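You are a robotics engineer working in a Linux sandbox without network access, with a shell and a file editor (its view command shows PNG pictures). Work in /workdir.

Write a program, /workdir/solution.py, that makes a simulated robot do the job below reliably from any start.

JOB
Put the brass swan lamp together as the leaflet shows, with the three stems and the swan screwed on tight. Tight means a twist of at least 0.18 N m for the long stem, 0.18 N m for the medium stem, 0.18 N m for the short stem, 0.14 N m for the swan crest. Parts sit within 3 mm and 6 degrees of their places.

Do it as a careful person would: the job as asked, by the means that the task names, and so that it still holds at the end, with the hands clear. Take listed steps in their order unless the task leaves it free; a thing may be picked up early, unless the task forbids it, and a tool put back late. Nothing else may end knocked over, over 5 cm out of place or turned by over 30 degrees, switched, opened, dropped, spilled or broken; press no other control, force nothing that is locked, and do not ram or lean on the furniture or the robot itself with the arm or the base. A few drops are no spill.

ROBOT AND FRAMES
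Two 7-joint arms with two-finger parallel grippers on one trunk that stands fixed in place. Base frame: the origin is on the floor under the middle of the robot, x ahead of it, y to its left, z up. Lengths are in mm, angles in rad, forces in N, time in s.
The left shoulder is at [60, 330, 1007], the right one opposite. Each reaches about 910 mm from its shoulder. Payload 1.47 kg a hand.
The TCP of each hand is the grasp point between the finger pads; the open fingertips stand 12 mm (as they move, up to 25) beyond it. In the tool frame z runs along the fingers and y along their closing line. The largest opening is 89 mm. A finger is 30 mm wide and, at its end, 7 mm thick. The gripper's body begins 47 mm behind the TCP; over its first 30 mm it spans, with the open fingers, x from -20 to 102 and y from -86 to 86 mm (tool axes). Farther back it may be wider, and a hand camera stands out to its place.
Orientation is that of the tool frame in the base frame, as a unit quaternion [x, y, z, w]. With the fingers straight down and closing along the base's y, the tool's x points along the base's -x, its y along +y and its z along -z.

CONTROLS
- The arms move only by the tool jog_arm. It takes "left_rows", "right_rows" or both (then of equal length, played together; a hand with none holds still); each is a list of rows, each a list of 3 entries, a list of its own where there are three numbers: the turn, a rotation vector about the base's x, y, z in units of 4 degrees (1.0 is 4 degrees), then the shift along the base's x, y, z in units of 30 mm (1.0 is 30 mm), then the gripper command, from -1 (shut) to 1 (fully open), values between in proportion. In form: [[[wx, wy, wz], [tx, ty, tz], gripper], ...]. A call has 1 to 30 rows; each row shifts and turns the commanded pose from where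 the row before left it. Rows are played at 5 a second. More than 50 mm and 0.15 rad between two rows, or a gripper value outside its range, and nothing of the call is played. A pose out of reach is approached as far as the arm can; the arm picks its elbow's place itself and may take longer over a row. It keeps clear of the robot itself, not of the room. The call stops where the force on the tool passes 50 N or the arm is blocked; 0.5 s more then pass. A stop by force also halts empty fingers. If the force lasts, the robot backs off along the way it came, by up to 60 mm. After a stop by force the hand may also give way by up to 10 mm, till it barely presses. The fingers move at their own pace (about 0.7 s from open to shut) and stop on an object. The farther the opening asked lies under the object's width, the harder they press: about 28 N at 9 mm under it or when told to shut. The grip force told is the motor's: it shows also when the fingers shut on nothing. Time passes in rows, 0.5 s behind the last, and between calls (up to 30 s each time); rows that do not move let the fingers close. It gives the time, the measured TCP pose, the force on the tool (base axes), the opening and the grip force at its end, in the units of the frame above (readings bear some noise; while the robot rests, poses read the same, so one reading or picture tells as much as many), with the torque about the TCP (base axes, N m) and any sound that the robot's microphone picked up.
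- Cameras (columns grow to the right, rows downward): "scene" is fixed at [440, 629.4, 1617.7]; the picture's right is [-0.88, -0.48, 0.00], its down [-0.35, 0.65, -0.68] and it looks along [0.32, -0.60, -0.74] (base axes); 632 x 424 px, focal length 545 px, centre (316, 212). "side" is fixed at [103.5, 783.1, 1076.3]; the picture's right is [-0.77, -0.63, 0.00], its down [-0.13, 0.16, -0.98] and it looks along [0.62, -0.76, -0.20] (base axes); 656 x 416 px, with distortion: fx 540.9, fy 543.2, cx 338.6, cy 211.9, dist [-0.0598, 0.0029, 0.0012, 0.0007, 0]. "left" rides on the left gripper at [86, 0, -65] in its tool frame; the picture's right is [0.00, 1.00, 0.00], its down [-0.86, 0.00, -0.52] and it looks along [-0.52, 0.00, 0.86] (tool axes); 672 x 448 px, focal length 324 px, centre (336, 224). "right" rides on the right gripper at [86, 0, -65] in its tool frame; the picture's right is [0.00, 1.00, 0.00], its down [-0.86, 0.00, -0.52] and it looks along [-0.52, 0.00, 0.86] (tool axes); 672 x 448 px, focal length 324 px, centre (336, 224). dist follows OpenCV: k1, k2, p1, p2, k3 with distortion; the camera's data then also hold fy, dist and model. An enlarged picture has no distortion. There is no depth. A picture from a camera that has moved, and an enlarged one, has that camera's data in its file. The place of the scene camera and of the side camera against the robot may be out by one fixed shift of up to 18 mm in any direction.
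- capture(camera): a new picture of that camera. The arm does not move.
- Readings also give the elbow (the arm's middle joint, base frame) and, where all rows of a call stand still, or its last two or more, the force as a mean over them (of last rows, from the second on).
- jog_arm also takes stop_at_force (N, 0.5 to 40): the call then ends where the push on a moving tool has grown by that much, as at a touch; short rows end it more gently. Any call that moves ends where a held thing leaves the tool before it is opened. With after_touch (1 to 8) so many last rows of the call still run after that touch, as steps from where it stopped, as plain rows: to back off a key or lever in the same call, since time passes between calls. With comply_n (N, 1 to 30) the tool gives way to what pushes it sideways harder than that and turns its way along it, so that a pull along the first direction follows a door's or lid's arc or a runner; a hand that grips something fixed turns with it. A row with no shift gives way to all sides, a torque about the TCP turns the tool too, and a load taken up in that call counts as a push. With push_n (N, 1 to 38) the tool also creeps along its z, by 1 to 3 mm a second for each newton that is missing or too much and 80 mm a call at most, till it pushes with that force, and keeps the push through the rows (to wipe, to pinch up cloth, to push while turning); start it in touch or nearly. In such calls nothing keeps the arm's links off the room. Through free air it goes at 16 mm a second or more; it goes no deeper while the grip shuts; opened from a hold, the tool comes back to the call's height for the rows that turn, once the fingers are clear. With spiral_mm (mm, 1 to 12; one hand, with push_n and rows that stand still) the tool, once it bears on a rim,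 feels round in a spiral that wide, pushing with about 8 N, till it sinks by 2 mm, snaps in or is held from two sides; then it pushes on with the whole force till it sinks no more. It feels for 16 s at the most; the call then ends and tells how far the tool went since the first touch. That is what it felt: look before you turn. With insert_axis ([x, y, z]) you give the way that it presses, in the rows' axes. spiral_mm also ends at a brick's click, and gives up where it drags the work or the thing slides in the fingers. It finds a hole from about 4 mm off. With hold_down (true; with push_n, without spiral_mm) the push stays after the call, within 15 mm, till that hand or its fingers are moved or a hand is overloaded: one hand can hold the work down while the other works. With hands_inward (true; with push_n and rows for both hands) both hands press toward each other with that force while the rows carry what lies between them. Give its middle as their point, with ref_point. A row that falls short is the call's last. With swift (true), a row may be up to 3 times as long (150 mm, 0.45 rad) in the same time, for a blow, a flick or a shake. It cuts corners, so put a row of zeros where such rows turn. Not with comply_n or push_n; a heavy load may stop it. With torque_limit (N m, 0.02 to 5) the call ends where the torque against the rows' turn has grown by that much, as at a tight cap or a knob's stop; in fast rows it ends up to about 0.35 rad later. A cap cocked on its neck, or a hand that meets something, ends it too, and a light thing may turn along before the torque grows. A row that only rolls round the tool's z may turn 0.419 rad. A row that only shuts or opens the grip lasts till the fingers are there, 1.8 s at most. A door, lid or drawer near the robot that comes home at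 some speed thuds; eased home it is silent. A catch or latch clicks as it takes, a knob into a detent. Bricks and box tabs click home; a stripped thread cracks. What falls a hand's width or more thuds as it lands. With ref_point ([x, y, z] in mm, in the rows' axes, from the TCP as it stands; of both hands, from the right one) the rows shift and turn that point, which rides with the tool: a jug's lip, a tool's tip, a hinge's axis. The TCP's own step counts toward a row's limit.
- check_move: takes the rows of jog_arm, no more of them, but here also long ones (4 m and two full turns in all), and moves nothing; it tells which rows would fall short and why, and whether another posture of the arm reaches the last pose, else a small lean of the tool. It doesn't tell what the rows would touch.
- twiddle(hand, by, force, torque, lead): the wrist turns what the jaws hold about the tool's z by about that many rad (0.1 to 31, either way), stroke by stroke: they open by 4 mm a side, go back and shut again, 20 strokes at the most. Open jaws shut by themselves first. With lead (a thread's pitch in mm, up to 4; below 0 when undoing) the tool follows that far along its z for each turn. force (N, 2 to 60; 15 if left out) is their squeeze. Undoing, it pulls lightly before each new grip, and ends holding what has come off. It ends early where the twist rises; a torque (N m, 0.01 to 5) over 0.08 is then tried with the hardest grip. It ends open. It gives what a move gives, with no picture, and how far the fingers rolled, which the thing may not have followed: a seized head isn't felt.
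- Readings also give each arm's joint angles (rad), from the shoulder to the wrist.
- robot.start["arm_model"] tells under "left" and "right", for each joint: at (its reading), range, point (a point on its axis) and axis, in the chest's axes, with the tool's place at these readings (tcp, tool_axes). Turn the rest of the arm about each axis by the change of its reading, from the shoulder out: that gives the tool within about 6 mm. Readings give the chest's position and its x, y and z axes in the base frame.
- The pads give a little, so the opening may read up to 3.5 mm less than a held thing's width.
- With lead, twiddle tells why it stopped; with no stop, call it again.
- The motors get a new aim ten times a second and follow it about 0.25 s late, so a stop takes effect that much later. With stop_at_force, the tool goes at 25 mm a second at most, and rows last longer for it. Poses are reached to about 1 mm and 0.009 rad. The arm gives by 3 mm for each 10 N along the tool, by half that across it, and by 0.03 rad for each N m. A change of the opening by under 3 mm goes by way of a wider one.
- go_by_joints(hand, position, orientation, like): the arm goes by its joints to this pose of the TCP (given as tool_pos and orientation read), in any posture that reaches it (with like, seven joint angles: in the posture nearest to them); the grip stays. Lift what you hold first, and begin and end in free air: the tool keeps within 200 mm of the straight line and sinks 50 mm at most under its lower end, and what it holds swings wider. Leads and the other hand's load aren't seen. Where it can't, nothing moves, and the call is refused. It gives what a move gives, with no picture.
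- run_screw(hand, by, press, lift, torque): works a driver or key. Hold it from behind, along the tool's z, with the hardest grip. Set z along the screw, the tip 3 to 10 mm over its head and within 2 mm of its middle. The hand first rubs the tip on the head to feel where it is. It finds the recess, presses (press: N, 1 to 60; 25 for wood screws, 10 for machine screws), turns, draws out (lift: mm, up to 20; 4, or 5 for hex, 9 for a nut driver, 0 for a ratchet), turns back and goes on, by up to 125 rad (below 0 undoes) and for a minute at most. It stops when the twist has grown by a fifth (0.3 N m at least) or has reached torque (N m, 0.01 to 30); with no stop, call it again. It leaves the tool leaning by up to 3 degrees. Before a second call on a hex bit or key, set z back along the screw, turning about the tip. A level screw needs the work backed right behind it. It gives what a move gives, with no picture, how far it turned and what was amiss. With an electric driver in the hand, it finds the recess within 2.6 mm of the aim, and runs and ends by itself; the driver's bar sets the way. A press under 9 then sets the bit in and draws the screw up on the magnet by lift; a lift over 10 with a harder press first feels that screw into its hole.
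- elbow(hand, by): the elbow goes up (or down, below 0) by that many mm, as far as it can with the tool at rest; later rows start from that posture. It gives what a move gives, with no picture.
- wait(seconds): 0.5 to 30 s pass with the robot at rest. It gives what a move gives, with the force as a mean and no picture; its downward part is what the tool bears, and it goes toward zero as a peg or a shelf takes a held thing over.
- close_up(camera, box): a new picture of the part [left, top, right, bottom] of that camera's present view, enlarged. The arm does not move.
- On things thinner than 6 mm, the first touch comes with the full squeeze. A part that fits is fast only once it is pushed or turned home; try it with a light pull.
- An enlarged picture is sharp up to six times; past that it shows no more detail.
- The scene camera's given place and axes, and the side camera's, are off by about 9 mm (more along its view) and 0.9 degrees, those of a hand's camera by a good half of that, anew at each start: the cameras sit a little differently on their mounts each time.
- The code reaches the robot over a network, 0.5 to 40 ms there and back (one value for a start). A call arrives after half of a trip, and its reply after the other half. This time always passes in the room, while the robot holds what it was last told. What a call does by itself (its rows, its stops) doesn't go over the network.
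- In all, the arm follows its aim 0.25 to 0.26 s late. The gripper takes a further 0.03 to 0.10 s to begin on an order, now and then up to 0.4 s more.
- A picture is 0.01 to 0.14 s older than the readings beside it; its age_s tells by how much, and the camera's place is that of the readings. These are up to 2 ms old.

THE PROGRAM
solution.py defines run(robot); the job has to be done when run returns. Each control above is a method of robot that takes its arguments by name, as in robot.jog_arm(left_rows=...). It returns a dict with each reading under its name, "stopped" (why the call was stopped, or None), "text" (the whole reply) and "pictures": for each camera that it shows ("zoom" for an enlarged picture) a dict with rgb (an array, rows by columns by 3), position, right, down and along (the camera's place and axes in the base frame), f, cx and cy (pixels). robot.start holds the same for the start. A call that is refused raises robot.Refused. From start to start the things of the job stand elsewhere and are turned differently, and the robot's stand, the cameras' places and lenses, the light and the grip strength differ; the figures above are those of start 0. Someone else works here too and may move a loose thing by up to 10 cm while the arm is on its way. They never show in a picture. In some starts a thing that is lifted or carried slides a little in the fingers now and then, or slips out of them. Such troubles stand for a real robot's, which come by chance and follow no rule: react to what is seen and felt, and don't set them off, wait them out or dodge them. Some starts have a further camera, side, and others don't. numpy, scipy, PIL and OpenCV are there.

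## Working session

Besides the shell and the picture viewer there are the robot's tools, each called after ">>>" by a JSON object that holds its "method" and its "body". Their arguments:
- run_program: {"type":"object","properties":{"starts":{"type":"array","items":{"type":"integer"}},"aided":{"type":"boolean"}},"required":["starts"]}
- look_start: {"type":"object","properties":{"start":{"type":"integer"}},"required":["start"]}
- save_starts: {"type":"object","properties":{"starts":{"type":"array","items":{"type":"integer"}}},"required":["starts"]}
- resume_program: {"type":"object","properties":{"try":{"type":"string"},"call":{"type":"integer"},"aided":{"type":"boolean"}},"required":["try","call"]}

Start 0 reads:
time: 0.0
left_tool_pos: [425.3, 182.6, 1059.9]
left_orientation: [0.0, 1.0, 0.0, 0.0]
left_wrist_force: [0.2, -0.4, 0.1]
left_moment: [0.01, 0.0, 0.0]
left_opening: 88.8
left_finger_force: 0.1
left_joint angles: [0.681, -0.3, -0.253, 2.07, -0.075, 1.363, -2.688]
left_elbow: [39.3, 363.2, 1300.5]
right_tool_pos: [431.7, -166.6, 1037.2]
right_orientation: [0.0, 1.0, 0.0, 0.0]
right_wrist_force: [-0.4, 0.2, 0.1]
right_moment: [-0.01, 0.01, -0.02]
right_opening: 88.9
right_finger_force: 0.1
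right_joint angles: [1.442, -0.414, -0.866, 2.086, -0.319, 1.346, -2.447]
right_elbow: [88.1, -420.9, 1289.9]
chest position: [-0.1, 0.1, 1007.2]
chest axes: [[1.0, 0.0004, 0.0], [-0.0004, 1.0, 0.0], [0.0, 0.0, 1.0]]
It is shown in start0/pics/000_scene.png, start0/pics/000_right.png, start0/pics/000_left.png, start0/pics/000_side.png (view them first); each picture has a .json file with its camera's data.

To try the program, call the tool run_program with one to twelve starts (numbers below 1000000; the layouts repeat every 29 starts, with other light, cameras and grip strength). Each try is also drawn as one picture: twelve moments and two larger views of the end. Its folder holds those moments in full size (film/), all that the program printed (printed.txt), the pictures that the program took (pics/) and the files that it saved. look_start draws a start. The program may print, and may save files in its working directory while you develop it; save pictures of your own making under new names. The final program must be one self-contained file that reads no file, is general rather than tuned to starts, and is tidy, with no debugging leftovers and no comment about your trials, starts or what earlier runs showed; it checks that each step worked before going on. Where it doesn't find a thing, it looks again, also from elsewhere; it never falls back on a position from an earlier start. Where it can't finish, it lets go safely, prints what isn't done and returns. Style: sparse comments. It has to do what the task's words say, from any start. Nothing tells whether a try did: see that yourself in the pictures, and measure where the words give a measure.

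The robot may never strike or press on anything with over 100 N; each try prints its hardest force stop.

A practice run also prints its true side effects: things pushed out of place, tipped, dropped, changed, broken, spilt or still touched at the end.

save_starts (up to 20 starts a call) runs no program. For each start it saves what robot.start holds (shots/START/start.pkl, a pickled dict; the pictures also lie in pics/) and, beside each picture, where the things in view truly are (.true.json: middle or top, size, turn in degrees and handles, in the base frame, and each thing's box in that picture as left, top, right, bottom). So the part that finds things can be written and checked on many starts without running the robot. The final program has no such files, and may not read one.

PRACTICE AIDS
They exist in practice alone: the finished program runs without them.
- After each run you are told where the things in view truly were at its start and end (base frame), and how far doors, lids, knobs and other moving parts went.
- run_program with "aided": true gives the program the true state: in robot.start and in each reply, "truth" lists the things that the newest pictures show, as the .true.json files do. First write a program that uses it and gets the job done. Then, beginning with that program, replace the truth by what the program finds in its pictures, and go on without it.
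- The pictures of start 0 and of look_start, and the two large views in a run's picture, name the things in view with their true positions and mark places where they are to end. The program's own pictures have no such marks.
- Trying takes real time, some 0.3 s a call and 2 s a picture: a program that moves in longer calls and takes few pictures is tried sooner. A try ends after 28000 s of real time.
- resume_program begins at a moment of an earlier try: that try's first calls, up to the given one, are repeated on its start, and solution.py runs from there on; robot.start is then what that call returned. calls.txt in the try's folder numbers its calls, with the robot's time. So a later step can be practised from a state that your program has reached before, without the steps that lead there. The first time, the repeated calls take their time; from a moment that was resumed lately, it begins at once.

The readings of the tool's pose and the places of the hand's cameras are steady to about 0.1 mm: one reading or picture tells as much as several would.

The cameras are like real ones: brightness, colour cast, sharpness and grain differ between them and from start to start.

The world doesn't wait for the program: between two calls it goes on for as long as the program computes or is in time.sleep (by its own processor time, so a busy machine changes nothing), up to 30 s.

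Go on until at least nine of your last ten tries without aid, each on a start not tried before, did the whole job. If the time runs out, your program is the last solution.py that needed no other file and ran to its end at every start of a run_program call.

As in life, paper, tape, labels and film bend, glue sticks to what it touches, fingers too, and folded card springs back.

```bash
cd /workdir && ls -laR . | head -50 && cat start0/pics/*.json && nproc && free -g && python3 -V
```

```text
.:
total 16
drwxr-xr-x  4 agent agent 4096 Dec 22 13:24 .
drwxr-xr-x 22 root  root  4096 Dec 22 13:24 ..
drwxr-xr-x  2 agent agent 4096 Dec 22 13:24 pics
drwxr-xr-x  3 agent agent 4096 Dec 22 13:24 start0

./pics:
total 8
drwxr-xr-x 2 agent agent 4096 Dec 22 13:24 .
drwxr-xr-x 4 agent agent 4096 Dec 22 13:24 ..

./start0:
total 12
drwxr-xr-x 3 agent agent 4096 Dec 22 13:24 .
drwxr-xr-x 4 agent agent 4096 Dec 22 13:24 ..
drwxr-xr-x 2 agent agent 4096 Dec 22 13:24 pics

./start0/pics:
total 1428
drwxr-xr-x 2 agent agent   4096 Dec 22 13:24 .
drwxr-xr-x 3 agent agent   4096 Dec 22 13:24 ..
-rw-r--r-- 1 agent agent    190 Jan  1  1970 000_left.json
-rw-r--r-- 1 agent agent 346736 Jan  1  1970 000_left.png
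-rw-r--r-- 1 agent agent    194 Jan  1  1970 000_right.json
-rw-r--r-- 1 agent agent 351649 Jan  1  1970 000_right.png
-rw-r--r-- 1 agent agent    196 Jan  1  1970 000_scene.json
-rw-r--r-- 1 agent agent 408592 Jan  1  1970 000_scene.png
-rw-r--r-- 1 agent agent    275 Jan  1  1970 000_side.json
-rw-r--r-- 1 agent agent 324975 Jan  1  1970 000_side.png
{"position": [338.4, 182.7, 1125.1], "right": [0.0, 1.0, -0.0011], "down": [0.8565, 0.0006, 0.5162], "along": [0.5162, -0.001, -0.8565], "f": 324.2, "cx": 336.0, "cy": 224.0, "age_s": 0.045}{"position": [345.1, -166.9, 1102.0], "right": [0.0002, 1.0, -0.0011], "down": [0.8563, 0.0004, 0.5165], "along": [0.5165, -0.001, -0.8563], "f": 324.2, "cx": 336.0, "cy": 224.0, "age_s": 0.044}{"position": [440.0, 629.4, 1617.7], "right": [-0.8791, -0.4767, 0.0], "down": [-0.3507, 0.6467, -0.6773], "along": [0.3229, -0.5954, -0.7357], "f": 544.6, "cx": 316.0, "cy": 212.0, "age_s": 0.07}{"position": [103.5, 783.1, 1076.3], "right": [-0.7742, -0.6329, 0.0], "down": [-0.1283, 0.1569, -0.9792], "along": [0.6198, -0.7581, -0.2027], "f": 540.9, "cx": 338.6, "cy": 211.9, "fy": 543.2, "dist": [-0.0598, 0.0029, 0.0012, 0.0007, 0], "model": "radial", "age_s": 0.115}2
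               total        used        free      shared  buff/cache   available
Mem:               3           0           3           0           0           3
Swap:              0           0           0
Python 3.13.15
```

View /workdir/start0/pics/000_scene.png

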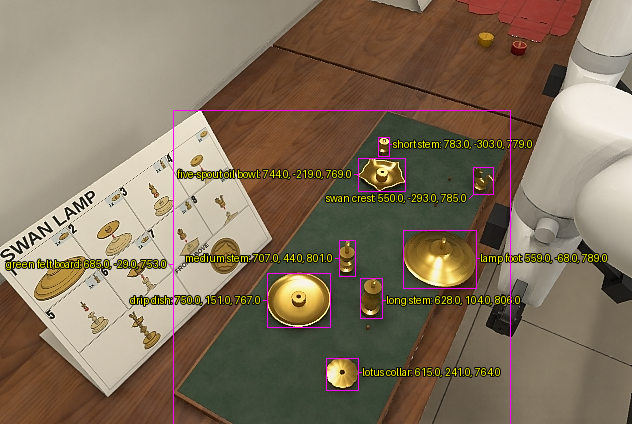

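View /workdir/start0/pics/000_right.png

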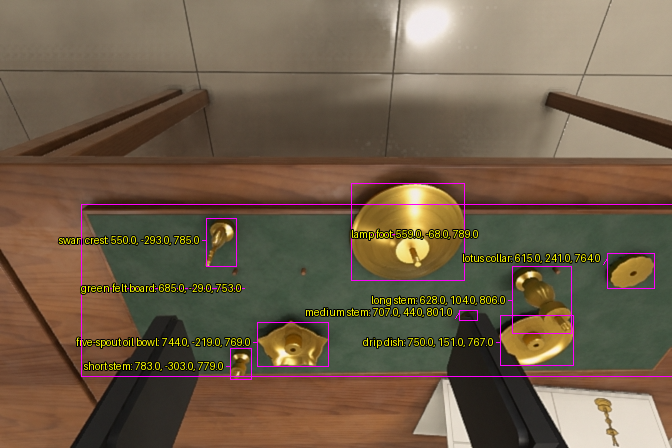

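View /workdir/start0/pics/000_left.png

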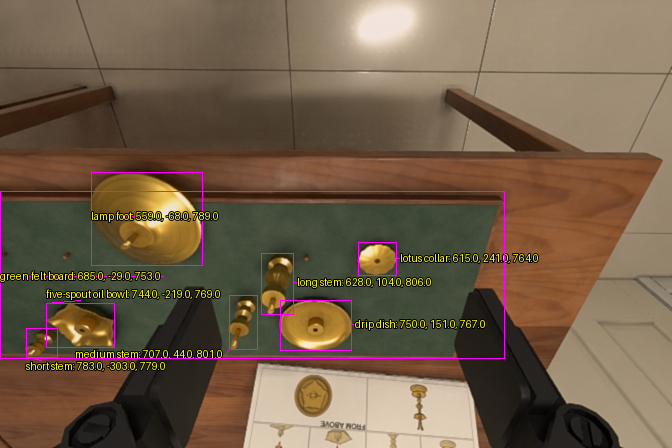

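View /workdir/start0/pics/000_side.png

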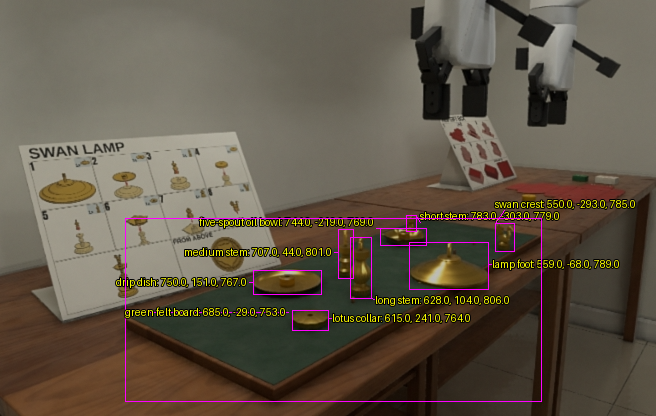

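>>> {"method": "save_starts", "body": {"starts": [0,1,2,3,4,5,6,7,8,9,10,11,12,13,14,15,16,17,18,19]}}

```text
shots/0: start.pkl, pics/000_scene.true.json, pics/000_right.true.json, pics/000_left.true.json, pics/000_side.true.json
shots/1: start.pkl, pics/000_scene.true.json, pics/000_right.true.json, pics/000_left.true.json, pics/000_side.true.json
shots/2: start.pkl, pics/000_scene.true.json, pics/000_right.true.json, pics/000_left.true.json, pics/000_side.true.json
shots/3: start.pkl, pics/000_scene.true.json, pics/000_right.true.json, pics/000_left.true.json, pics/000_side.true.json
shots/4: start.pkl, pics/000_scene.true.json, pics/000_right.true.json, pics/000_left.true.json, pics/000_side.true.json
shots/5: start.pkl, pics/000_scene.true.json, pics/000_right.true.json, pics/000_left.true.json, pics/000_side.true.json
shots/6: start.pkl, pics/000_scene.true.json, pics/000_right.true.json, pics/000_left.true.json, pics/000_side.true.json
shots/7: start.pkl, pics/000_scene.true.json, pics/000_right.true.json, pics/000_left.true.json, pics/000_side.true.json
shots/8: start.pkl, pics/000_scene.true.json, pics/000_right.true.json, pics/000_left.true.json, pics/000_side.true.json
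shots/9: start.pkl, pics/000_scene.true.json, pics/000_right.true.json, pics/000_left.true.json, pics/000_side.true.json
shots/10: start.pkl, pics/000_scene.true.json, pics/000_right.true.json, pics/000_left.true.json, pics/000_side.true.json
shots/11: start.pkl, pics/000_scene.true.json, pics/000_right.true.json, pics/000_left.true.json, pics/000_side.true.json
shots/12: start.pkl, pics/000_scene.true.json, pics/000_right.true.json, pics/000_left.true.json, pics/000_side.true.json
shots/13: start.pkl, pics/000_scene.true.json, pics/000_right.true.json, pics/000_left.true.json, pics/000_side.true.json
shots/14: start.pkl, pics/000_scene.true.json, pics/000_right.true.json, pics/000_left.true.json, pics/000_side.true.json
shots/15: start.pkl, pics/000_scene.true.json, pics/000_right.true.json, pics/000_left.true.json, pics/000_side.true.json
shots/16: start.pkl, pics/000_scene.true.json, pics/000_right.true.json, pics/000_left.true.json, pics/000_side.true.json
shots/17: start.pkl, pics/000_scene.true.json, pics/000_right.true.json, pics/000_left.true.json, pics/000_side.true.json
shots/18: start.pkl, pics/000_scene.true.json, pics/000_right.true.json, pics/000_left.true.json, pics/000_side.true.json
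shots/19: start.pkl, pics/000_scene.true.json, pics/000_right.true.json, pics/000_left.true.json, pics/000_side.true.json
```

```bash
cd /workdir && ls -R shots | head -40; cat shots/0/pics/*scene.true.json; python3 -c "
import pickle
d=pickle.load(open('shots/0/start.pkl','rb'))
for k,v in d.items():
    if k!='pictures': print(k,repr(v))
    else:
        for c,p in v.items(): print(c,{a:(b.shape if hasattr(b,'shape') else b) for a,b in p.items()})
"; pip list 2>/dev/null
```

```text
shots:
0
1
10
11
12
13
14
15
16
17
18
19
2
3
4
5
6
7
8
9

shots/0:
pics
start.pkl

shots/0/pics:
000_left.json
000_left.png
000_left.true.json
000_right.json
000_right.png
000_right.true.json
000_scene.json
000_scene.png
000_scene.true.json
000_side.json
000_side.png
000_side.true.json

{"time_s": 0.0, "things": [{"name": "lamp foot", "centre": [559.0, -68.0, 789.0], "size": [140.0, 136.0, 62.0], "yaw": 38.0, "tilt": 0, "foot_top_z": [758.0, 820.0], "box": [403, 230, 476, 288]}, {"name": "drip dish", "centre": [750.0, 151.0, 767.0], "size": [116.0, 110.0, 18.0], "yaw": -90.0, "tilt": 0, "foot_top_z": [758.0, 776.0], "box": [267, 273, 330, 327]}, {"name": "lotus collar", "centre": [615.0, 241.0, 764.0], "size": [50.0, 48.0, 12.0], "yaw": -90.0, "tilt": 0, "foot_top_z": [758.0, 770.0], "box": [326, 358, 358, 390]}, {"name": "five-spout oil bowl", "centre": [744.0, -219.0, 769.0], "size": [105.0, 100.0, 22.0], "yaw": -90.0, "tilt": 0, "foot_top_z": [758.0, 780.0], "box": [358, 158, 405, 191]}, {"name": "long stem", "centre": [628.0, 104.0, 806.0], "size": [35.0, 34.0, 96.0], "yaw": 76.0, "tilt": 0, "foot_top_z": [758.0, 854.0], "box": [360, 278, 382, 318]}, {"name": "medium stem", "centre": [707.0, 44.0, 801.0], "size": [28.0, 28.0, 86.0], "yaw": 103.0, "tilt": 0, "foot_top_z": [758.0, 844.0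], "box": [339, 240, 355, 276]}, {"name": "short stem", "centre": [783.0, -303.0, 779.0], "size": [26.0, 26.0, 43.0], "yaw": -90.0, "tilt": 0, "foot_top_z": [758.0, 801.0], "box": [378, 137, 389, 156]}, {"name": "swan crest", "centre": [550.0, -293.0, 785.0], "size": [51.0, 27.0, 54.0], "yaw": 155.0, "tilt": 0, "foot_top_z": [758.0, 812.0], "box": [473, 167, 493, 194]}, {"name": "green felt board", "centre": [685.0, -29.0, 753.0], "size": [860.0, 320.0, 27.0], "yaw": -90.0, "tilt": 0, "foot_top_z": [740.0, 767.0], "box": [173, 110, 510, 424]}]}stopped None
text 'time: 0.0\nleft_tool_pos: [425.3, 182.6, 1059.9]\nleft_orientation: [0.0, 1.0, 0.0, 0.0]\nleft_wrist_force: [0.2, -0.4, 0.1]\nleft_moment: [0.01, 0.0, 0.0]\nleft_opening: 88.8\nleft_finger_force: 0.1\nleft_joint angles: [0.681, -0.3, -0.253, 2.07, -0.075, 1.363, -2.688]\nleft_elbow: [39.3, 363.2, 1300.5]\nright_tool_pos: [431.7, -166.6, 1037.2]\nright_orientation: [0.0, 1.0, 0.0, 0.0]\nright_wrist_force: [-0.4, 0.2, 0.1]\nright_moment: [-0.01, 0.01, -0.02]\nright_opening: 88.9\nright_finger_force: 0.1\nright_joint angles: [1.442, -0.414, -0.866, 2.086, -0.319, 1.346, -2.447]\nright_elbow: [88.1, -420.9, 1289.9]\nchest position: [-0.1, 0.1, 1007.2]\nchest axes: [[1.0, 0.0004, 0.0], [-0.0004, 1.0, 0.0], [0.0, 0.0, 1.0]]'
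time 0.0
left_tool_pos [425.3, 182.6, 1059.9]
left_orientation [0.0, 1.0, 0.0, 0.0]
left_wrist_force [0.2, -0.4, 0.1]
left_moment [0.01, 0.0, 0.0]
left_opening 88.8
left_finger_force 0.1
left_joint angles [0.681, -0.3, -0.253, 2.07, -0.075, 1.363, -2.688]
left_elbow [39.3, 363.2, 1300.5]
right_tool_pos [431.7, -166.6, 1037.2]
right_orientation [0.0, 1.0, 0.0, 0.0]
right_wrist_force [-0.4, 0.2, 0.1]
right_moment [-0.01, 0.01, -0.02]
right_opening 88.9
right_finger_force 0.1
right_joint angles [1.442, -0.414, -0.866, 2.086, -0.319, 1.346, -2.447]
right_elbow [88.1, -420.9, 1289.9]
chest position [-0.1, 0.1, 1007.2]
chest axes [[1.0, 0.0004, 0.0], [-0.0004, 1.0, 0.0], [0.0, 0.0, 1.0]]
scene {'position': (3,), 'right': (3,), 'down': (3,), 'along': (3,), 'f': 544.6, 'cx': 316.0, 'cy': 212.0, 'age_s': 0.07, 'rgb': (424, 632, 3)}
right {'position': (3,), 'right': (3,), 'down': (3,), 'along': (3,), 'f': 324.2, 'cx': 336.0, 'cy': 224.0, 'age_s': 0.044, 'rgb': (448, 672, 3)}
left {'position': (3,), 'right': (3,), 'down': (3,), 'along': (3,), 'f': 324.2, 'cx': 336.0, 'cy': 224.0, 'age_s': 0.045, 'rgb': (448, 672, 3)}
side {'position': (3,), 'right': (3,), 'down': (3,), 'along': (3,), 'f': 540.9, 'cx': 338.6, 'cy': 211.9, 'fy': 543.2, 'dist': (5,), 'model': 'radial', 'age_s': 0.115, 'rgb': (416, 656, 3)}
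arm_model {'left': {'at': [0.68033, -0.30002, -0.25395, 2.07066, -0.07592, 1.36258, -2.68816], 'range': [[-3.05433, 3.05433], [-2.02458, 2.05949], [-3.05433, 3.05433], [-0.05236, 3.15905], [-3.05433, 3.05433], [-1.65806, 3.10669], [-3.05433, 3.05433]], 'point': [[60.0, 330.0, 0.0], [60.0, 330.0, 0.0], [-7.3, 384.5, 279.9], [38.7, 364.2, 294.9], [356.9, 215.8, 299.7], [356.9, 215.8, 299.7], [425.3, 182.5, 202.7]], 'axis': [[0.0, 0.0, -1.0], [0.6291, 0.7774, 0.0], [0.2297, -0.1859, -0.9553], [0.4224, 0.9034, -0.0742], [-0.8797, 0.4283, 0.2068], [0.4377, 0.8991, 0.0], [0.0, 0.0, 1.0]], 'slides': [False, False, False, False, False, False, False], 'tcp': [425.3, 182.5, 52.9], 'tool_axes': [[-1.0, -0.0005, 0.0001], [-0.0005, 1.0, 0.0], [0.0, 0.0, -1.0]]}, 'right': {'at': [1.44217, -0.41347, -0.86516, 2.08532, -0.3194, 1.34495, -2.44748], 'range': [[-3.05433, 3.05433], [-2.02458, 2.05949], [-3.05433, 3.05433], [-0.05236, 3.15905], [-3.05433, 3.05433], [-1.65806, 3.10669], [-3.05433, 3.05433]], 'point': [[60.0, -330.0, 0.0], [60.0, -330.0, 0.0], [44.9, -446.8, 268.3], [88.5, -421.0, 282.0], [373.3, -215.5, 277.0], [373.3, -215.5, 277.0], [431.7, -166.9, 180.0]], 'axis': [[0.0, 0.0, 1.0], [-0.9917, 0.1283, 0.0], [-0.0516, -0.3985, 0.9157], [-0.5536, 0.7745, 0.3059], [0.7489, 0.6237, -0.2238], [-0.64, 0.7684, -0.0001], [0.0001, -0.0001, -1.0]], 'slides': [False, False, False, False, False, False, False], 'tcp': [431.7, -166.9, 30.2], 'tool_axes': [[-1.0, -0.0003, -0.0001], [-0.0003, 1.0, -0.0001], [0.0001, -0.0001, -1.0]]}}
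```

>>> {"method": "save_starts", "body": {"starts": [20,21,22,23,24,25,26,27,28,29,30,31]}}

```text
shots/20: start.pkl, pics/000_scene.true.json, pics/000_right.true.json, pics/000_left.true.json, pics/000_side.true.json
shots/21: start.pkl, pics/000_scene.true.json, pics/000_right.true.json, pics/000_left.true.json, pics/000_side.true.json
shots/22: start.pkl, pics/000_scene.true.json, pics/000_right.true.json, pics/000_left.true.json, pics/000_side.true.json
shots/23: start.pkl, pics/000_scene.true.json, pics/000_right.true.json, pics/000_left.true.json, pics/000_side.true.json
shots/24: start.pkl, pics/000_scene.true.json, pics/000_right.true.json, pics/000_left.true.json, pics/000_side.true.json
shots/25: start.pkl, pics/000_scene.true.json, pics/000_right.true.json, pics/000_left.true.json, pics/000_side.true.json
shots/26: start.pkl, pics/000_scene.true.json, pics/000_right.true.json, pics/000_left.true.json, pics/000_side.true.json
shots/27: start.pkl, pics/000_scene.true.json, pics/000_right.true.json, pics/000_left.true.json, pics/000_side.true.json
shots/28: start.pkl, pics/000_scene.true.json, pics/000_right.true.json, pics/000_left.true.json, pics/000_side.true.json
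shots/29: start.pkl, pics/000_scene.true.json, pics/000_right.true.json, pics/000_left.true.json, pics/000_side.true.json
shots/30: start.pkl, pics/000_scene.true.json, pics/000_right.true.json, pics/000_left.true.json, pics/000_side.true.json
shots/31: start.pkl, pics/000_scene.true.json, pics/000_right.true.json, pics/000_left.true.json, pics/000_side.true.json
```

```bash
cd /workdir && cat > solution.py <<'EOF'
import numpy as np
def run(robot):
    print(robot.start.get("truth"))
    for box in ([10,120,150,230],[130,120,290,230],[10,200,170,330],[130,200,300,320],[190,225,270,285]):
        r=robot.close_up(camera="side", box=box)
    print(r["text"])
    for box in ([0,200,140,330],[100,100,280,250],[50,260,200,400],[140,170,280,300],[190,225,260,285]):
        r=robot.close_up(camera="scene", box=box)
    print(r["text"], {k:(v.shape if hasattr(v,'shape') else v) for k,v in r["pictures"]["zoom"].items()})
EOF
python3 - <<'EOF'
import json,glob,os
for s in range(20):
    T={}
    for f in glob.glob(f'shots/{s}/pics/*.true.json'):
        for t in json.load(open(f))['things']: T[t['name']]=t
    print(s)
    for n,t in sorted(T.items()): print('   ',n,t['centre'],t['size'],t['yaw'],t['tilt'],t['foot_top_z'],[k for k in t if k not in('name','centre','size','yaw','tilt','foot_top_z','box')])
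EOF
```

```text
0
    drip dish [750.0, 151.0, 767.0] [116.0, 110.0, 18.0] -90.0 0 [758.0, 776.0] []
    five-spout oil bowl [744.0, -219.0, 769.0] [105.0, 100.0, 22.0] -90.0 0 [758.0, 780.0] []
    green felt board [685.0, -29.0, 753.0] [860.0, 320.0, 27.0] -90.0 0 [740.0, 767.0] []
    lamp foot [559.0, -68.0, 789.0] [140.0, 136.0, 62.0] 38.0 0 [758.0, 820.0] []
    long stem [628.0, 104.0, 806.0] [35.0, 34.0, 96.0] 76.0 0 [758.0, 854.0] []
    lotus collar [615.0, 241.0, 764.0] [50.0, 48.0, 12.0] -90.0 0 [758.0, 770.0] []
    medium stem [707.0, 44.0, 801.0] [28.0, 28.0, 86.0] 103.0 0 [758.0, 844.0] []
    short stem [783.0, -303.0, 779.0] [26.0, 26.0, 43.0] -90.0 0 [758.0, 801.0] []
    swan crest [550.0, -293.0, 785.0] [51.0, 27.0, 54.0] 155.0 0 [758.0, 812.0] []
1
    drip dish [598.0, 273.0, 767.0] [116.0, 110.0, 18.0] -91.0 0 [758.0, 776.0] []
    five-spout oil bowl [583.0, -97.0, 769.0] [105.0, 100.0, 22.0] -91.0 0 [758.0, 780.0] []
    green felt board [528.0, 94.0, 753.0] [860.0, 320.0, 27.0] -91.0 0 [740.0, 767.0] []
    lamp foot [402.0, 132.0, 789.0] [140.0, 136.0, 62.0] -99.0 0 [758.0, 820.0] []
    long stem [532.0, -4.0, 806.0] [35.0, 34.0, 96.0] -10.0 0 [758.0, 854.0] []
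    lotus collar [465.0, 366.0, 764.0] [50.0, 48.0, 12.0] -91.0 0 [758.0, 770.0] []
    medium stem [467.0, 2.0, 801.0] [28.0, 28.0, 86.0] 168.0 0 [758.0, 844.0] []
    short stem [527.0, -318.0, 779.0] [26.0, 26.0, 43.0] 101.0 0 [758.0, 801.0] []
    swan crest [649.0, -226.0, 785.0] [51.0, 27.0, 54.0] -57.0 0 [758.0, 812.0] []
2
    drip dish [636.0, -9.0, 767.0] [116.0, 110.0, 18.0] -91.0 0 [758.0, 776.0] []
    five-spout oil bowl [627.0, -379.0, 769.0] [105.0, 100.0, 22.0] -91.0 0 [758.0, 780.0] []
    green felt board [569.0, -188.0, 753.0] [860.0, 320.0, 27.0] -91.0 0 [740.0, 767.0] []
    lamp foot [450.0, -202.0, 789.0] [140.0, 136.0, 62.0] 114.0 0 [758.0, 820.0] []
    long stem [479.0, -75.0, 806.0] [35.0, 34.0, 96.0] 87.0 0 [758.0, 854.0] []
    lotus collar [502.0, 82.0, 764.0] [50.0, 48.0, 12.0] -91.0 0 [758.0, 770.0] []
    medium stem [717.0, -459.0, 801.0] [28.0, 28.0, 86.0] 128.0 0 [758.0, 844.0] []
    short stem [433.0, -365.0, 779.0] [26.0, 26.0, 43.0] 162.0 0 [758.0, 801.0] []
    swan crest [636.0, -274.0, 785.0] [51.0, 27.0, 54.0] 31.0 0 [758.0, 812.0] []
3
    drip dish [644.0, 110.0, 767.0] [116.0, 110.0, 18.0] -90.0 0 [758.0, 776.0] []
    five-spout oil bowl [642.0, -260.0, 769.0] [105.0, 100.0, 22.0] -90.0 0 [758.0, 780.0] []
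    green felt board [581.0, -71.0, 753.0] [860.0, 320.0, 27.0] -90.0 0 [740.0, 767.0] []
    lamp foot [664.0, -59.0, 789.0] [140.0, 136.0, 62.0] -117.0 0 [758.0, 820.0] []
    long stem [583.0, 205.0, 806.0] [35.0, 34.0, 96.0] -156.0 0 [758.0, 854.0] []
    lotus collar [509.0, 199.0, 764.0] [50.0, 48.0, 12.0] -90.0 0 [758.0, 770.0] []
    medium stem [557.0, -365.0, 801.0] [28.0, 28.0, 86.0] 116.0 0 [758.0, 844.0] []
    short stem [500.0, -92.0, 779.0] [26.0, 26.0, 43.0] -132.0 0 [758.0, 801.0] []
    swan crest [621.0, -460.0, 785.0] [51.0, 27.0, 54.0] 88.0 0 [758.0, 812.0] []
4
    drip dish [631.0, 199.0, 767.0] [116.0, 110.0, 18.0] -91.0 0 [758.0, 776.0] []
    five-spout oil bowl [618.0, -171.0, 769.0] [105.0, 100.0, 22.0] -91.0 0 [758.0, 780.0] []
    green felt board [562.0, 20.0, 753.0] [860.0, 320.0, 27.0] -91.0 0 [740.0, 767.0] []
    lamp foot [655.0, 26.0, 789.0] [140.0, 136.0, 62.0] -19.0 0 [758.0, 820.0] []
    long stem [671.0, 291.0, 806.0] [35.0, 34.0, 96.0] 108.0 0 [758.0, 854.0] []
    lotus collar [497.0, 292.0, 764.0] [50.0, 48.0, 12.0] -91.0 0 [758.0, 770.0] []
    medium stem [449.0, 102.0, 801.0] [28.0, 28.0, 86.0] 41.0 0 [758.0, 844.0] []
    short stem [423.0, -315.0, 779.0] [26.0, 26.0, 43.0] -7.0 0 [758.0, 801.0] []
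    swan crest [410.0, -241.0, 785.0] [51.0, 27.0, 54.0] -97.0 0 [758.0, 812.0] []
5
    drip dish [703.0, 250.0, 767.0] [116.0, 110.0, 18.0] -92.0 0 [758.0, 776.0] []
    five-spout oil bowl [684.0, -120.0, 769.0] [105.0, 100.0, 22.0] -92.0 0 [758.0, 780.0] []
    green felt board [631.0, 72.0, 753.0] [860.0, 320.0, 27.0] -92.0 0 [740.0, 767.0] []
    lamp foot [631.0, 74.0, 789.0] [140.0, 136.0, 62.0] 87.0 0 [758.0, 820.0] []
    long stem [514.0, 268.0, 806.0] [35.0, 34.0, 96.0] 69.0 0 [758.0, 854.0] []
    lotus collar [571.0, 344.0, 764.0] [50.0, 48.0, 12.0] -92.0 0 [758.0, 770.0] []
    medium stem [594.0, -111.0, 801.0] [28.0, 28.0, 86.0] 18.0 0 [758.0, 844.0] []
    short stem [592.0, -50.0, 779.0] [26.0, 26.0, 43.0] 12.0 0 [758.0, 801.0] []
    swan crest [489.0, -90.0, 785.0] [51.0, 27.0, 54.0] -57.0 0 [758.0, 812.0] []
6
    drip dish [659.0, -6.0, 767.0] [116.0, 110.0, 18.0] -91.0 0 [758.0, 776.0] []
    five-spout oil bowl [646.0, -375.0, 769.0] [105.0, 100.0, 22.0] -91.0 0 [758.0, 780.0] []
    green felt board [590.0, -184.0, 753.0] [860.0, 320.0, 27.0] -91.0 0 [740.0, 767.0] []
    lamp foot [648.0, -224.0, 789.0] [140.0, 136.0, 62.0] 100.0 0 [758.0, 820.0] []
    long stem [510.0, 18.0, 806.0] [35.0, 34.0, 96.0] -101.0 0 [758.0, 854.0] []
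    lotus collar [525.0, 87.0, 764.0] [50.0, 48.0, 12.0] -91.0 0 [758.0, 770.0] []
    medium stem [444.0, -42.0, 801.0] [28.0, 28.0, 86.0] 149.0 0 [758.0, 844.0] []
    short stem [492.0, -136.0, 779.0] [26.0, 26.0, 43.0] 26.0 0 [758.0, 801.0] []
    swan crest [492.0, -250.0, 785.0] [51.0, 27.0, 54.0] -130.0 0 [758.0, 812.0] []
7
    drip dish [680.0, 184.0, 767.0] [116.0, 110.0, 18.0] -87.0 0 [758.0, 776.0] []
    five-spout oil bowl [693.0, -186.0, 769.0] [105.0, 100.0, 22.0] -87.0 0 [758.0, 780.0] []
    green felt board [624.0, 1.0, 753.0] [860.0, 320.0, 27.0] -87.0 0 [740.0, 767.0] []
    lamp foot [704.0, 18.0, 789.0] [140.0, 136.0, 62.0] 102.0 0 [758.0, 820.0] []
    long stem [492.0, 94.0, 806.0] [35.0, 34.0, 96.0] -68.0 0 [758.0, 854.0] []
    lotus collar [540.0, 267.0, 764.0] [50.0, 48.0, 12.0] -87.0 0 [758.0, 770.0] []
    medium stem [556.0, 62.0, 801.0] [28.0, 28.0, 86.0] 133.0 0 [758.0, 844.0] []
    short stem [566.0, -370.0, 779.0] [26.0, 26.0, 43.0] 42.0 0 [758.0, 801.0] []
    swan crest [617.0, -272.0, 785.0] [51.0, 27.0, 54.0] 9.0 0 [758.0, 812.0] []
8
    drip dish [747.0, 251.0, 767.0] [116.0, 110.0, 18.0] -92.0 0 [758.0, 776.0] []
    five-spout oil bowl [726.0, -118.0, 769.0] [105.0, 100.0, 22.0] -92.0 0 [758.0, 780.0] []
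    green felt board [674.0, 74.0, 753.0] [860.0, 320.0, 27.0] -92.0 0 [740.0, 767.0] []
    lamp foot [546.0, 106.0, 789.0] [140.0, 136.0, 62.0] -64.0 0 [758.0, 820.0] []
    long stem [824.0, 68.0, 806.0] [35.0, 34.0, 96.0] -45.0 0 [758.0, 854.0] []
    lotus collar [616.0, 347.0, 764.0] [50.0, 48.0, 12.0] -92.0 0 [758.0, 770.0] []
    medium stem [559.0, -83.0, 801.0] [28.0, 28.0, 86.0] 25.0 0 [758.0, 844.0] []
    short stem [609.0, -31.0, 779.0] [26.0, 26.0, 43.0] -73.0 0 [758.0, 801.0] []
    swan crest [740.0, -250.0, 785.0] [51.0, 27.0, 54.0] 36.0 0 [758.0, 812.0] []
9
    drip dish [681.0, 130.0, 767.0] [116.0, 110.0, 18.0] -91.0 0 [758.0, 776.0] []
    five-spout oil bowl [668.0, -240.0, 769.0] [105.0, 100.0, 22.0] -91.0 0 [758.0, 780.0] []
    green felt board [612.0, -48.0, 753.0] [860.0, 320.0, 27.0] -91.0 0 [740.0, 767.0] []
    lamp foot [701.0, -37.0, 789.0] [140.0, 136.0, 62.0] 28.0 0 [758.0, 820.0] []
    long stem [558.0, -90.0, 806.0] [35.0, 34.0, 96.0] 88.0 0 [758.0, 854.0] []
    lotus collar [548.0, 223.0, 764.0] [50.0, 48.0, 12.0] -91.0 0 [758.0, 770.0] []
    medium stem [511.0, -27.0, 801.0] [28.0, 28.0, 86.0] -65.0 0 [758.0, 844.0] []
    short stem [558.0, -360.0, 779.0] [26.0, 26.0, 43.0] -128.0 0 [758.0, 801.0] []
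    swan crest [500.0, -244.0, 785.0] [51.0, 27.0, 54.0] -149.0 0 [758.0, 812.0] []
10
    drip dish [677.0, 141.0, 767.0] [116.0, 110.0, 18.0] -88.0 0 [758.0, 776.0] []
    five-spout oil bowl [686.0, -229.0, 769.0] [105.0, 100.0, 22.0] -88.0 0 [758.0, 780.0] []
    green felt board [619.0, -41.0, 753.0] [860.0, 320.0, 27.0] -88.0 0 [740.0, 767.0] []
    lamp foot [496.0, -112.0, 789.0] [140.0, 136.0, 62.0] -11.0 0 [758.0, 820.0] []
    long stem [487.0, 24.0, 806.0] [35.0, 34.0, 96.0] 60.0 0 [758.0, 854.0] []
    lotus collar [539.0, 226.0, 764.0] [50.0, 48.0, 12.0] -88.0 0 [758.0, 770.0] []
    medium stem [608.0, -441.0, 801.0] [28.0, 28.0, 86.0] -123.0 0 [758.0, 844.0] []
    short stem [752.0, -354.0, 779.0] [26.0, 26.0, 43.0] -133.0 0 [758.0, 801.0] []
    swan crest [519.0, -275.0, 785.0] [51.0, 27.0, 54.0] 23.0 0 [758.0, 812.0] []
11
    drip dish [673.0, 310.0, 767.0] [116.0, 110.0, 18.0] -88.0 0 [758.0, 776.0] []
    five-spout oil bowl [680.0, -60.0, 769.0] [105.0, 100.0, 22.0] -88.0 0 [758.0, 780.0] []
    green felt board [614.0, 128.0, 753.0] [860.0, 320.0, 27.0] -88.0 0 [740.0, 767.0] []
    lamp foot [515.0, 213.0, 789.0] [140.0, 136.0, 62.0] 111.0 0 [758.0, 820.0] []
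    long stem [505.0, 456.0, 806.0] [35.0, 34.0, 96.0] -87.0 0 [758.0, 854.0] []
    lotus collar [535.0, 395.0, 764.0] [50.0, 48.0, 12.0] -88.0 0 [758.0, 770.0] []
    medium stem [761.0, -30.0, 801.0] [28.0, 28.0, 86.0] 126.0 0 [758.0, 844.0] []
    short stem [714.0, -264.0, 779.0] [26.0, 26.0, 43.0] 60.0 0 [758.0, 801.0] []
    swan crest [526.0, 53.0, 785.0] [51.0, 27.0, 54.0] 25.0 0 [758.0, 812.0] []
12
    drip dish [639.0, 143.0, 767.0] [116.0, 110.0, 18.0] -92.0 0 [758.0, 776.0] []
    five-spout oil bowl [622.0, -227.0, 769.0] [105.0, 100.0, 22.0] -92.0 0 [758.0, 780.0] []
    green felt board [568.0, -35.0, 753.0] [860.0, 320.0, 27.0] -92.0 0 [740.0, 767.0] []
    lamp foot [637.0, 0.0, 789.0] [140.0, 136.0, 62.0] -94.0 0 [758.0, 820.0] []
    long stem [451.0, -87.0, 806.0] [35.0, 34.0, 96.0] -95.0 0 [758.0, 854.0] []
    lotus collar [508.0, 237.0, 764.0] [50.0, 48.0, 12.0] -92.0 0 [758.0, 770.0] []
    medium stem [721.0, -110.0, 801.0] [28.0, 28.0, 86.0] -14.0 0 [758.0, 844.0] []
    short stem [515.0, -18.0, 779.0] [26.0, 26.0, 43.0] -120.0 0 [758.0, 801.0] []
    swan crest [445.0, -329.0, 785.0] [51.0, 27.0, 54.0] 97.0 0 [758.0, 812.0] []
13
    drip dish [586.0, 259.0, 767.0] [116.0, 110.0, 18.0] -90.0 0 [758.0, 776.0] []
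    five-spout oil bowl [581.0, -111.0, 769.0] [105.0, 100.0, 22.0] -90.0 0 [758.0, 780.0] []
    green felt board [521.0, 79.0, 753.0] [860.0, 320.0, 27.0] -90.0 0 [740.0, 767.0] []
    lamp foot [571.0, 79.0, 789.0] [140.0, 136.0, 62.0] -90.0 0 [758.0, 820.0] []
    long stem [535.0, -25.0, 806.0] [35.0, 34.0, 96.0] 2.0 0 [758.0, 854.0] []
    lotus collar [452.0, 349.0, 764.0] [50.0, 48.0, 12.0] -90.0 0 [758.0, 770.0] []
    medium stem [371.0, -25.0, 801.0] [28.0, 28.0, 86.0] 162.0 0 [758.0, 844.0] []
    short stem [497.0, -270.0, 779.0] [26.0, 26.0, 43.0] -169.0 0 [758.0, 801.0] []
    swan crest [363.0, -207.0, 785.0] [51.0, 27.0, 54.0] -105.0 0 [758.0, 812.0] []
14
    drip dish [600.0, 304.0, 767.0] [116.0, 110.0, 18.0] -89.0 0 [758.0, 776.0] []
    five-spout oil bowl [599.0, -66.0, 769.0] [105.0, 100.0, 22.0] -89.0 0 [758.0, 780.0] []
    green felt board [537.0, 123.0, 753.0] [860.0, 320.0, 27.0] -89.0 0 [740.0, 767.0] []
    lamp foot [491.0, 113.0, 789.0] [140.0, 136.0, 62.0] 33.0 0 [758.0, 820.0] []
    long stem [675.0, 183.0, 806.0] [35.0, 34.0, 96.0] 24.0 0 [758.0, 854.0] []
    lotus collar [464.0, 392.0, 764.0] [50.0, 48.0, 12.0] -89.0 0 [758.0, 770.0] []
    medium stem [658.0, 56.0, 801.0] [28.0, 28.0, 86.0] 94.0 0 [758.0, 844.0] []
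    short stem [336.0, -87.0, 752.0] [26.0, 26.0, 43.0] 89.0 95 [732.0, 772.0] []
    swan crest [329.0, -142.0, 748.0] [51.0, 27.0, 54.0] 80.0 110 [725.0, 771.0] []
15
    drip dish [758.0, 117.0, 767.0] [116.0, 110.0, 18.0] -89.0 0 [758.0, 776.0] []
    five-spout oil bowl [756.0, -253.0, 769.0] [105.0, 100.0, 22.0] -89.0 0 [758.0, 780.0] []
    green felt board [694.0, -64.0, 753.0] [860.0, 320.0, 27.0] -89.0 0 [740.0, 767.0] []
    lamp foot [596.0, -12.0, 789.0] [140.0, 136.0, 62.0] 115.0 0 [758.0, 820.0] []
    long stem [712.0, 235.0, 806.0] [35.0, 34.0, 96.0] -72.0 0 [758.0, 854.0] []
    lotus collar [622.0, 205.0, 764.0] [50.0, 48.0, 12.0] -89.0 0 [758.0, 770.0] []
    medium stem [575.0, -276.0, 801.0] [28.0, 28.0, 86.0] -46.0 0 [758.0, 844.0] []
    short stem [725.0, -437.0, 779.0] [26.0, 26.0, 43.0] 62.0 0 [758.0, 801.0] []
    swan crest [703.0, -154.0, 785.0] [51.0, 27.0, 54.0] -44.0 0 [758.0, 812.0] []
16
    drip dish [630.0, 205.0, 767.0] [116.0, 110.0, 18.0] -91.0 0 [758.0, 776.0] []
    five-spout oil bowl [617.0, -164.0, 769.0] [105.0, 100.0, 22.0] -91.0 0 [758.0, 780.0] []
    green felt board [561.0, 27.0, 753.0] [860.0, 320.0, 27.0] -91.0 0 [740.0, 767.0] []
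    lamp foot [445.0, 113.0, 789.0] [140.0, 136.0, 62.0] 66.0 0 [758.0, 820.0] []
    long stem [401.0, -81.0, 806.0] [35.0, 34.0, 96.0] 179.0 0 [758.0, 854.0] []
    lotus collar [496.0, 298.0, 764.0] [50.0, 48.0, 12.0] -91.0 0 [758.0, 770.0] []
    medium stem [524.0, -250.0, 801.0] [28.0, 28.0, 86.0] -73.0 0 [758.0, 844.0] []
    short stem [546.0, -383.0, 779.0] [26.0, 26.0, 43.0] -112.0 0 [758.0, 801.0] []
    swan crest [398.0, -224.0, 785.0] [51.0, 27.0, 54.0] 141.0 0 [758.0, 812.0] []
17
    drip dish [691.0, 15.0, 767.0] [116.0, 110.0, 18.0] -90.0 0 [758.0, 776.0] []
    five-spout oil bowl [683.0, -355.0, 769.0] [105.0, 100.0, 22.0] -90.0 0 [758.0, 780.0] []
    green felt board [625.0, -165.0, 753.0] [860.0, 320.0, 27.0] -90.0 0 [740.0, 767.0] []
    lamp foot [511.0, -151.0, 789.0] [140.0, 136.0, 62.0] -50.0 0 [758.0, 820.0] []
    long stem [491.0, 74.0, 806.0] [35.0, 34.0, 96.0] 78.0 0 [758.0, 854.0] []
    lotus collar [557.0, 106.0, 764.0] [50.0, 48.0, 12.0] -90.0 0 [758.0, 770.0] []
    medium stem [501.0, -449.0, 801.0] [28.0, 28.0, 86.0] -122.0 0 [758.0, 844.0] []
    short stem [707.0, -162.0, 779.0] [26.0, 26.0, 43.0] -39.0 0 [758.0, 801.0] []
    swan crest [668.0, -573.0, 785.0] [51.0, 27.0, 54.0] 44.0 0 [758.0, 812.0] []
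18
    drip dish [693.0, 188.0, 767.0] [116.0, 110.0, 18.0] -92.0 0 [758.0, 776.0] []
    five-spout oil bowl [677.0, -182.0, 769.0] [105.0, 100.0, 22.0] -92.0 0 [758.0, 780.0] []
    green felt board [623.0, 10.0, 753.0] [860.0, 320.0, 27.0] -92.0 0 [740.0, 767.0] []
    lamp foot [599.0, -1.0, 789.0] [140.0, 136.0, 62.0] -93.0 0 [758.0, 820.0] []
    long stem [464.0, -128.0, 806.0] [35.0, 34.0, 96.0] 131.0 0 [758.0, 854.0] []
    lotus collar [561.0, 281.0, 764.0] [50.0, 48.0, 12.0] -92.0 0 [758.0, 770.0] []
    medium stem [765.0, -199.0, 801.0] [28.0, 28.0, 86.0] 65.0 0 [758.0, 844.0] []
    short stem [709.0, -332.0, 779.0] [26.0, 26.0, 43.0] -12.0 0 [758.0, 801.0] []
    swan crest [782.0, 11.0, 785.0] [51.0, 27.0, 54.0] -50.0 0 [758.0, 812.0] []
19
    drip dish [749.0, 232.0, 767.0] [116.0, 110.0, 18.0] -93.0 0 [758.0, 776.0] []
    five-spout oil bowl [724.0, -137.0, 769.0] [105.0, 100.0, 22.0] -93.0 0 [758.0, 780.0] []
    green felt board [674.0, 55.0, 753.0] [860.0, 320.0, 27.0] -93.0 0 [740.0, 767.0] []
    lamp foot [652.0, 85.0, 789.0] [140.0, 136.0, 62.0] 174.0 0 [758.0, 820.0] []
    long stem [577.0, 267.0, 806.0] [35.0, 34.0, 96.0] -98.0 0 [758.0, 854.0] []
    lotus collar [619.0, 329.0, 764.0] [50.0, 48.0, 12.0] -93.0 0 [758.0, 770.0] []
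    medium stem [561.0, -107.0, 801.0] [28.0, 28.0, 86.0] -171.0 0 [758.0, 844.0] []
    short stem [736.0, -313.0, 779.0] [26.0, 26.0, 43.0] -82.0 0 [758.0, 801.0] []
    swan crest [513.0, -38.0, 785.0] [51.0, 27.0, 54.0] 49.0 0 [758.0, 812.0] []
```

>>> {"method": "run_program", "body": {"starts": [0], "aided": true}}

```text
start 0: the program ran to its end; ended at 0 s after 10 calls; force stops 0; side effects: none; picture: runs/003_start0/film.png
truly, at the start (base frame, mm): lamp foot middle [559.0, -68.0, 789.0], turned 38.0 degrees; drip dish middle [750.0, 151.0, 767.0], turned -90.0 degrees; lotus collar middle [615.0, 241.0, 764.0], turned -90.0 degrees; five-spout oil bowl middle [744.0, -219.0, 769.0], turned -90.0 degrees; long stem middle [628.0, 104.0, 806.0], turned 76.0 degrees; medium stem middle [707.0, 44.0, 801.0], turned 103.0 degrees; short stem middle [783.0, -303.0, 779.0], turned -90.0 degrees; swan crest middle [550.0, -293.0, 785.0], turned 155.0 degrees; green felt board middle [685.0, -29.0, 753.0], turned -90.0 degrees
truly, at the end (base frame, mm): lamp foot middle [559.0, -68.0, 789.0], turned 38.0 degrees; drip dish middle [750.0, 151.0, 767.0], turned -90.0 degrees; lotus collar middle [615.0, 241.0, 764.0], turned -90.0 degrees; five-spout oil bowl middle [744.0, -219.0, 769.0], turned -90.0 degrees; long stem middle [628.0, 104.0, 806.0], turned 76.0 degrees; medium stem middle [707.0, 44.0, 801.0], turned 103.0 degrees; short stem middle [783.0, -303.0, 779.0], turned -90.0 degrees; swan crest middle [550.0, -293.0, 785.0], turned 155.0 degrees; green felt board middle [685.0, -29.0, 753.0], turned -90.0 degrees
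[{'name': 'lamp foot', 'centre': [559.0, -68.0, 789.0], 'size': [140.0, 136.0, 62.0], 'yaw': 38.0, 'tilt': 0, 'foot_top_z': [758.0, 820.0]}, {'name': 'drip dish', 'centre': [750.0, 151.0, 767.0], 'size': [116.0, 110.0, 18.0], 'yaw': -90.0, 'tilt': 0, 'foot_top_z': [758.0, 776.0]}, {'name': 'lotus collar', 'centre': [615.0, 241.0, 764.0], 'size': [50.0, 48.0, 12.0], 'yaw': -90.0, 'tilt': 0, 'foot_top_z': [758.0, 770.0]}, {'name': 'five-spout oil bowl', 'centre': [744.0, -219.0, 769.0], 'size': [105.0, 100.0, 22.0], 'yaw': -90.0, 'tilt': 0, 'foot_top_z': [758.0, 780.0]}, {'name': 'long stem', 'centre': [628.0, 104.0, 806.0], 'size': [35.0, 34.0, 96.0], 'yaw': 76.0, 'tilt': 0, 'foot_top_z': [758.0, 854.0]}, {'name': 'medium stem', 'centre': [707.0, 44.0, 801.0], 'size': [28.0, 28.0, 86.0], 'yaw': 103.0, 'tilt': 0, 'foot_top_z': [758.0, 844.0]}, {'name': 'short stem', 'centre': [783.0, -303.0, 779.0], 'size': [26.0, 26.0, 43.0], 'yaw': -90.0, 'tilt': 0, 'foot_top_z': [758.0, 801.0]}, {'name': 'swan crest', 'centre': [550.0, -293.0, 785.0], 'size': [51.0, 27.0, 54.0], 'yaw': 155.0, 'tilt': 0, 'foot_top_z': [758.0, 812.0]}, {'name': 'green felt board', 'centre': [685.0, -29.0, 753.0], 'size': [860.0, 320.0, 27.0], 'yaw': -90.0, 'tilt': 0, 'foot_top_z': [740.0, 767.0]}]
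6.96 times; it has an f, cx and cy of its own
7.07 times; it has an f, cx and cy of its own {'position': (3,), 'right': (3,), 'down': (3,), 'along': (3,), 'f': 3848.5, 'cx': 959.1, 'cy': -91.9, 'age_s': 0.086, 'rgb': (424, 632, 3)}
```

```bash
cd /workdir && ls -R runs | head -60; cat runs/003_start0/calls.txt; cat > tools.py <<'EOF'
import sys,glob
from PIL import Image
def montage(files,out,cols=2,scale=1.0):
    ims=[Image.open(f).convert('RGB') if isinstance(f,str) else Image.fromarray(f) for f in files]
    w=max(i.width for i in ims);h=max(i.height for i in ims)
    rows=(len(ims)+cols-1)//cols
    M=Image.new('RGB',(w*cols,h*rows))
    for k,i in enumerate(ims): M.paste(i,((k%cols)*w,(k//cols)*h))
    if scale!=1: M=M.resize((int(M.width*scale),int(M.height*scale)),Image.LANCZOS)
    M.save(out)
if __name__=='__main__':
    montage(sys.argv[4:],sys.argv[1],int(sys.argv[2]),float(sys.argv[3]))
EOF
mkdir -p tmp; python3 tools.py tmp/a.png 2 1 $(ls runs/003_start0/pics/*zoom.png | head -4); python3 tools.py tmp/b.png 2 1 $(ls runs/003_start0/pics/*zoom.png | tail -6)
```

```text
runs:
003_start0

runs/003_start0:
calls.txt
film
film.png
pics
printed.txt
solution.py

runs/003_start0/film:
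00_0s.png
01_0s.png
02_0s.png
03_0s.png
04_0s.png
05_0s.png
06_0s.png
07_0s.png
08_0s.png
09_0s.png
10_0s.png
11_0s.png

runs/003_start0/pics:
000_left.json
000_left.png
000_right.json
000_right.png
000_scene.json
000_scene.png
000_side.json
000_side.png
001_zoom.json
001_zoom.png
002_zoom.json
002_zoom.png
003_zoom.json
003_zoom.png
004_zoom.json
004_zoom.png
005_zoom.json
005_zoom.png
006_zoom.json
006_zoom.png
007_zoom.json
007_zoom.png
008_zoom.json
008_zoom.png
009_zoom.json
009_zoom.png
010_zoom.json
010_zoom.png
1 0.1 s close_up
2 0.1 s close_up
3 0.1 s close_up
4 0.1 s close_up
5 0.1 s close_up
6 0.1 s close_up
7 0.1 s close_up
8 0.1 s close_up
9 0.1 s close_up
10 0.1 s close_up
```

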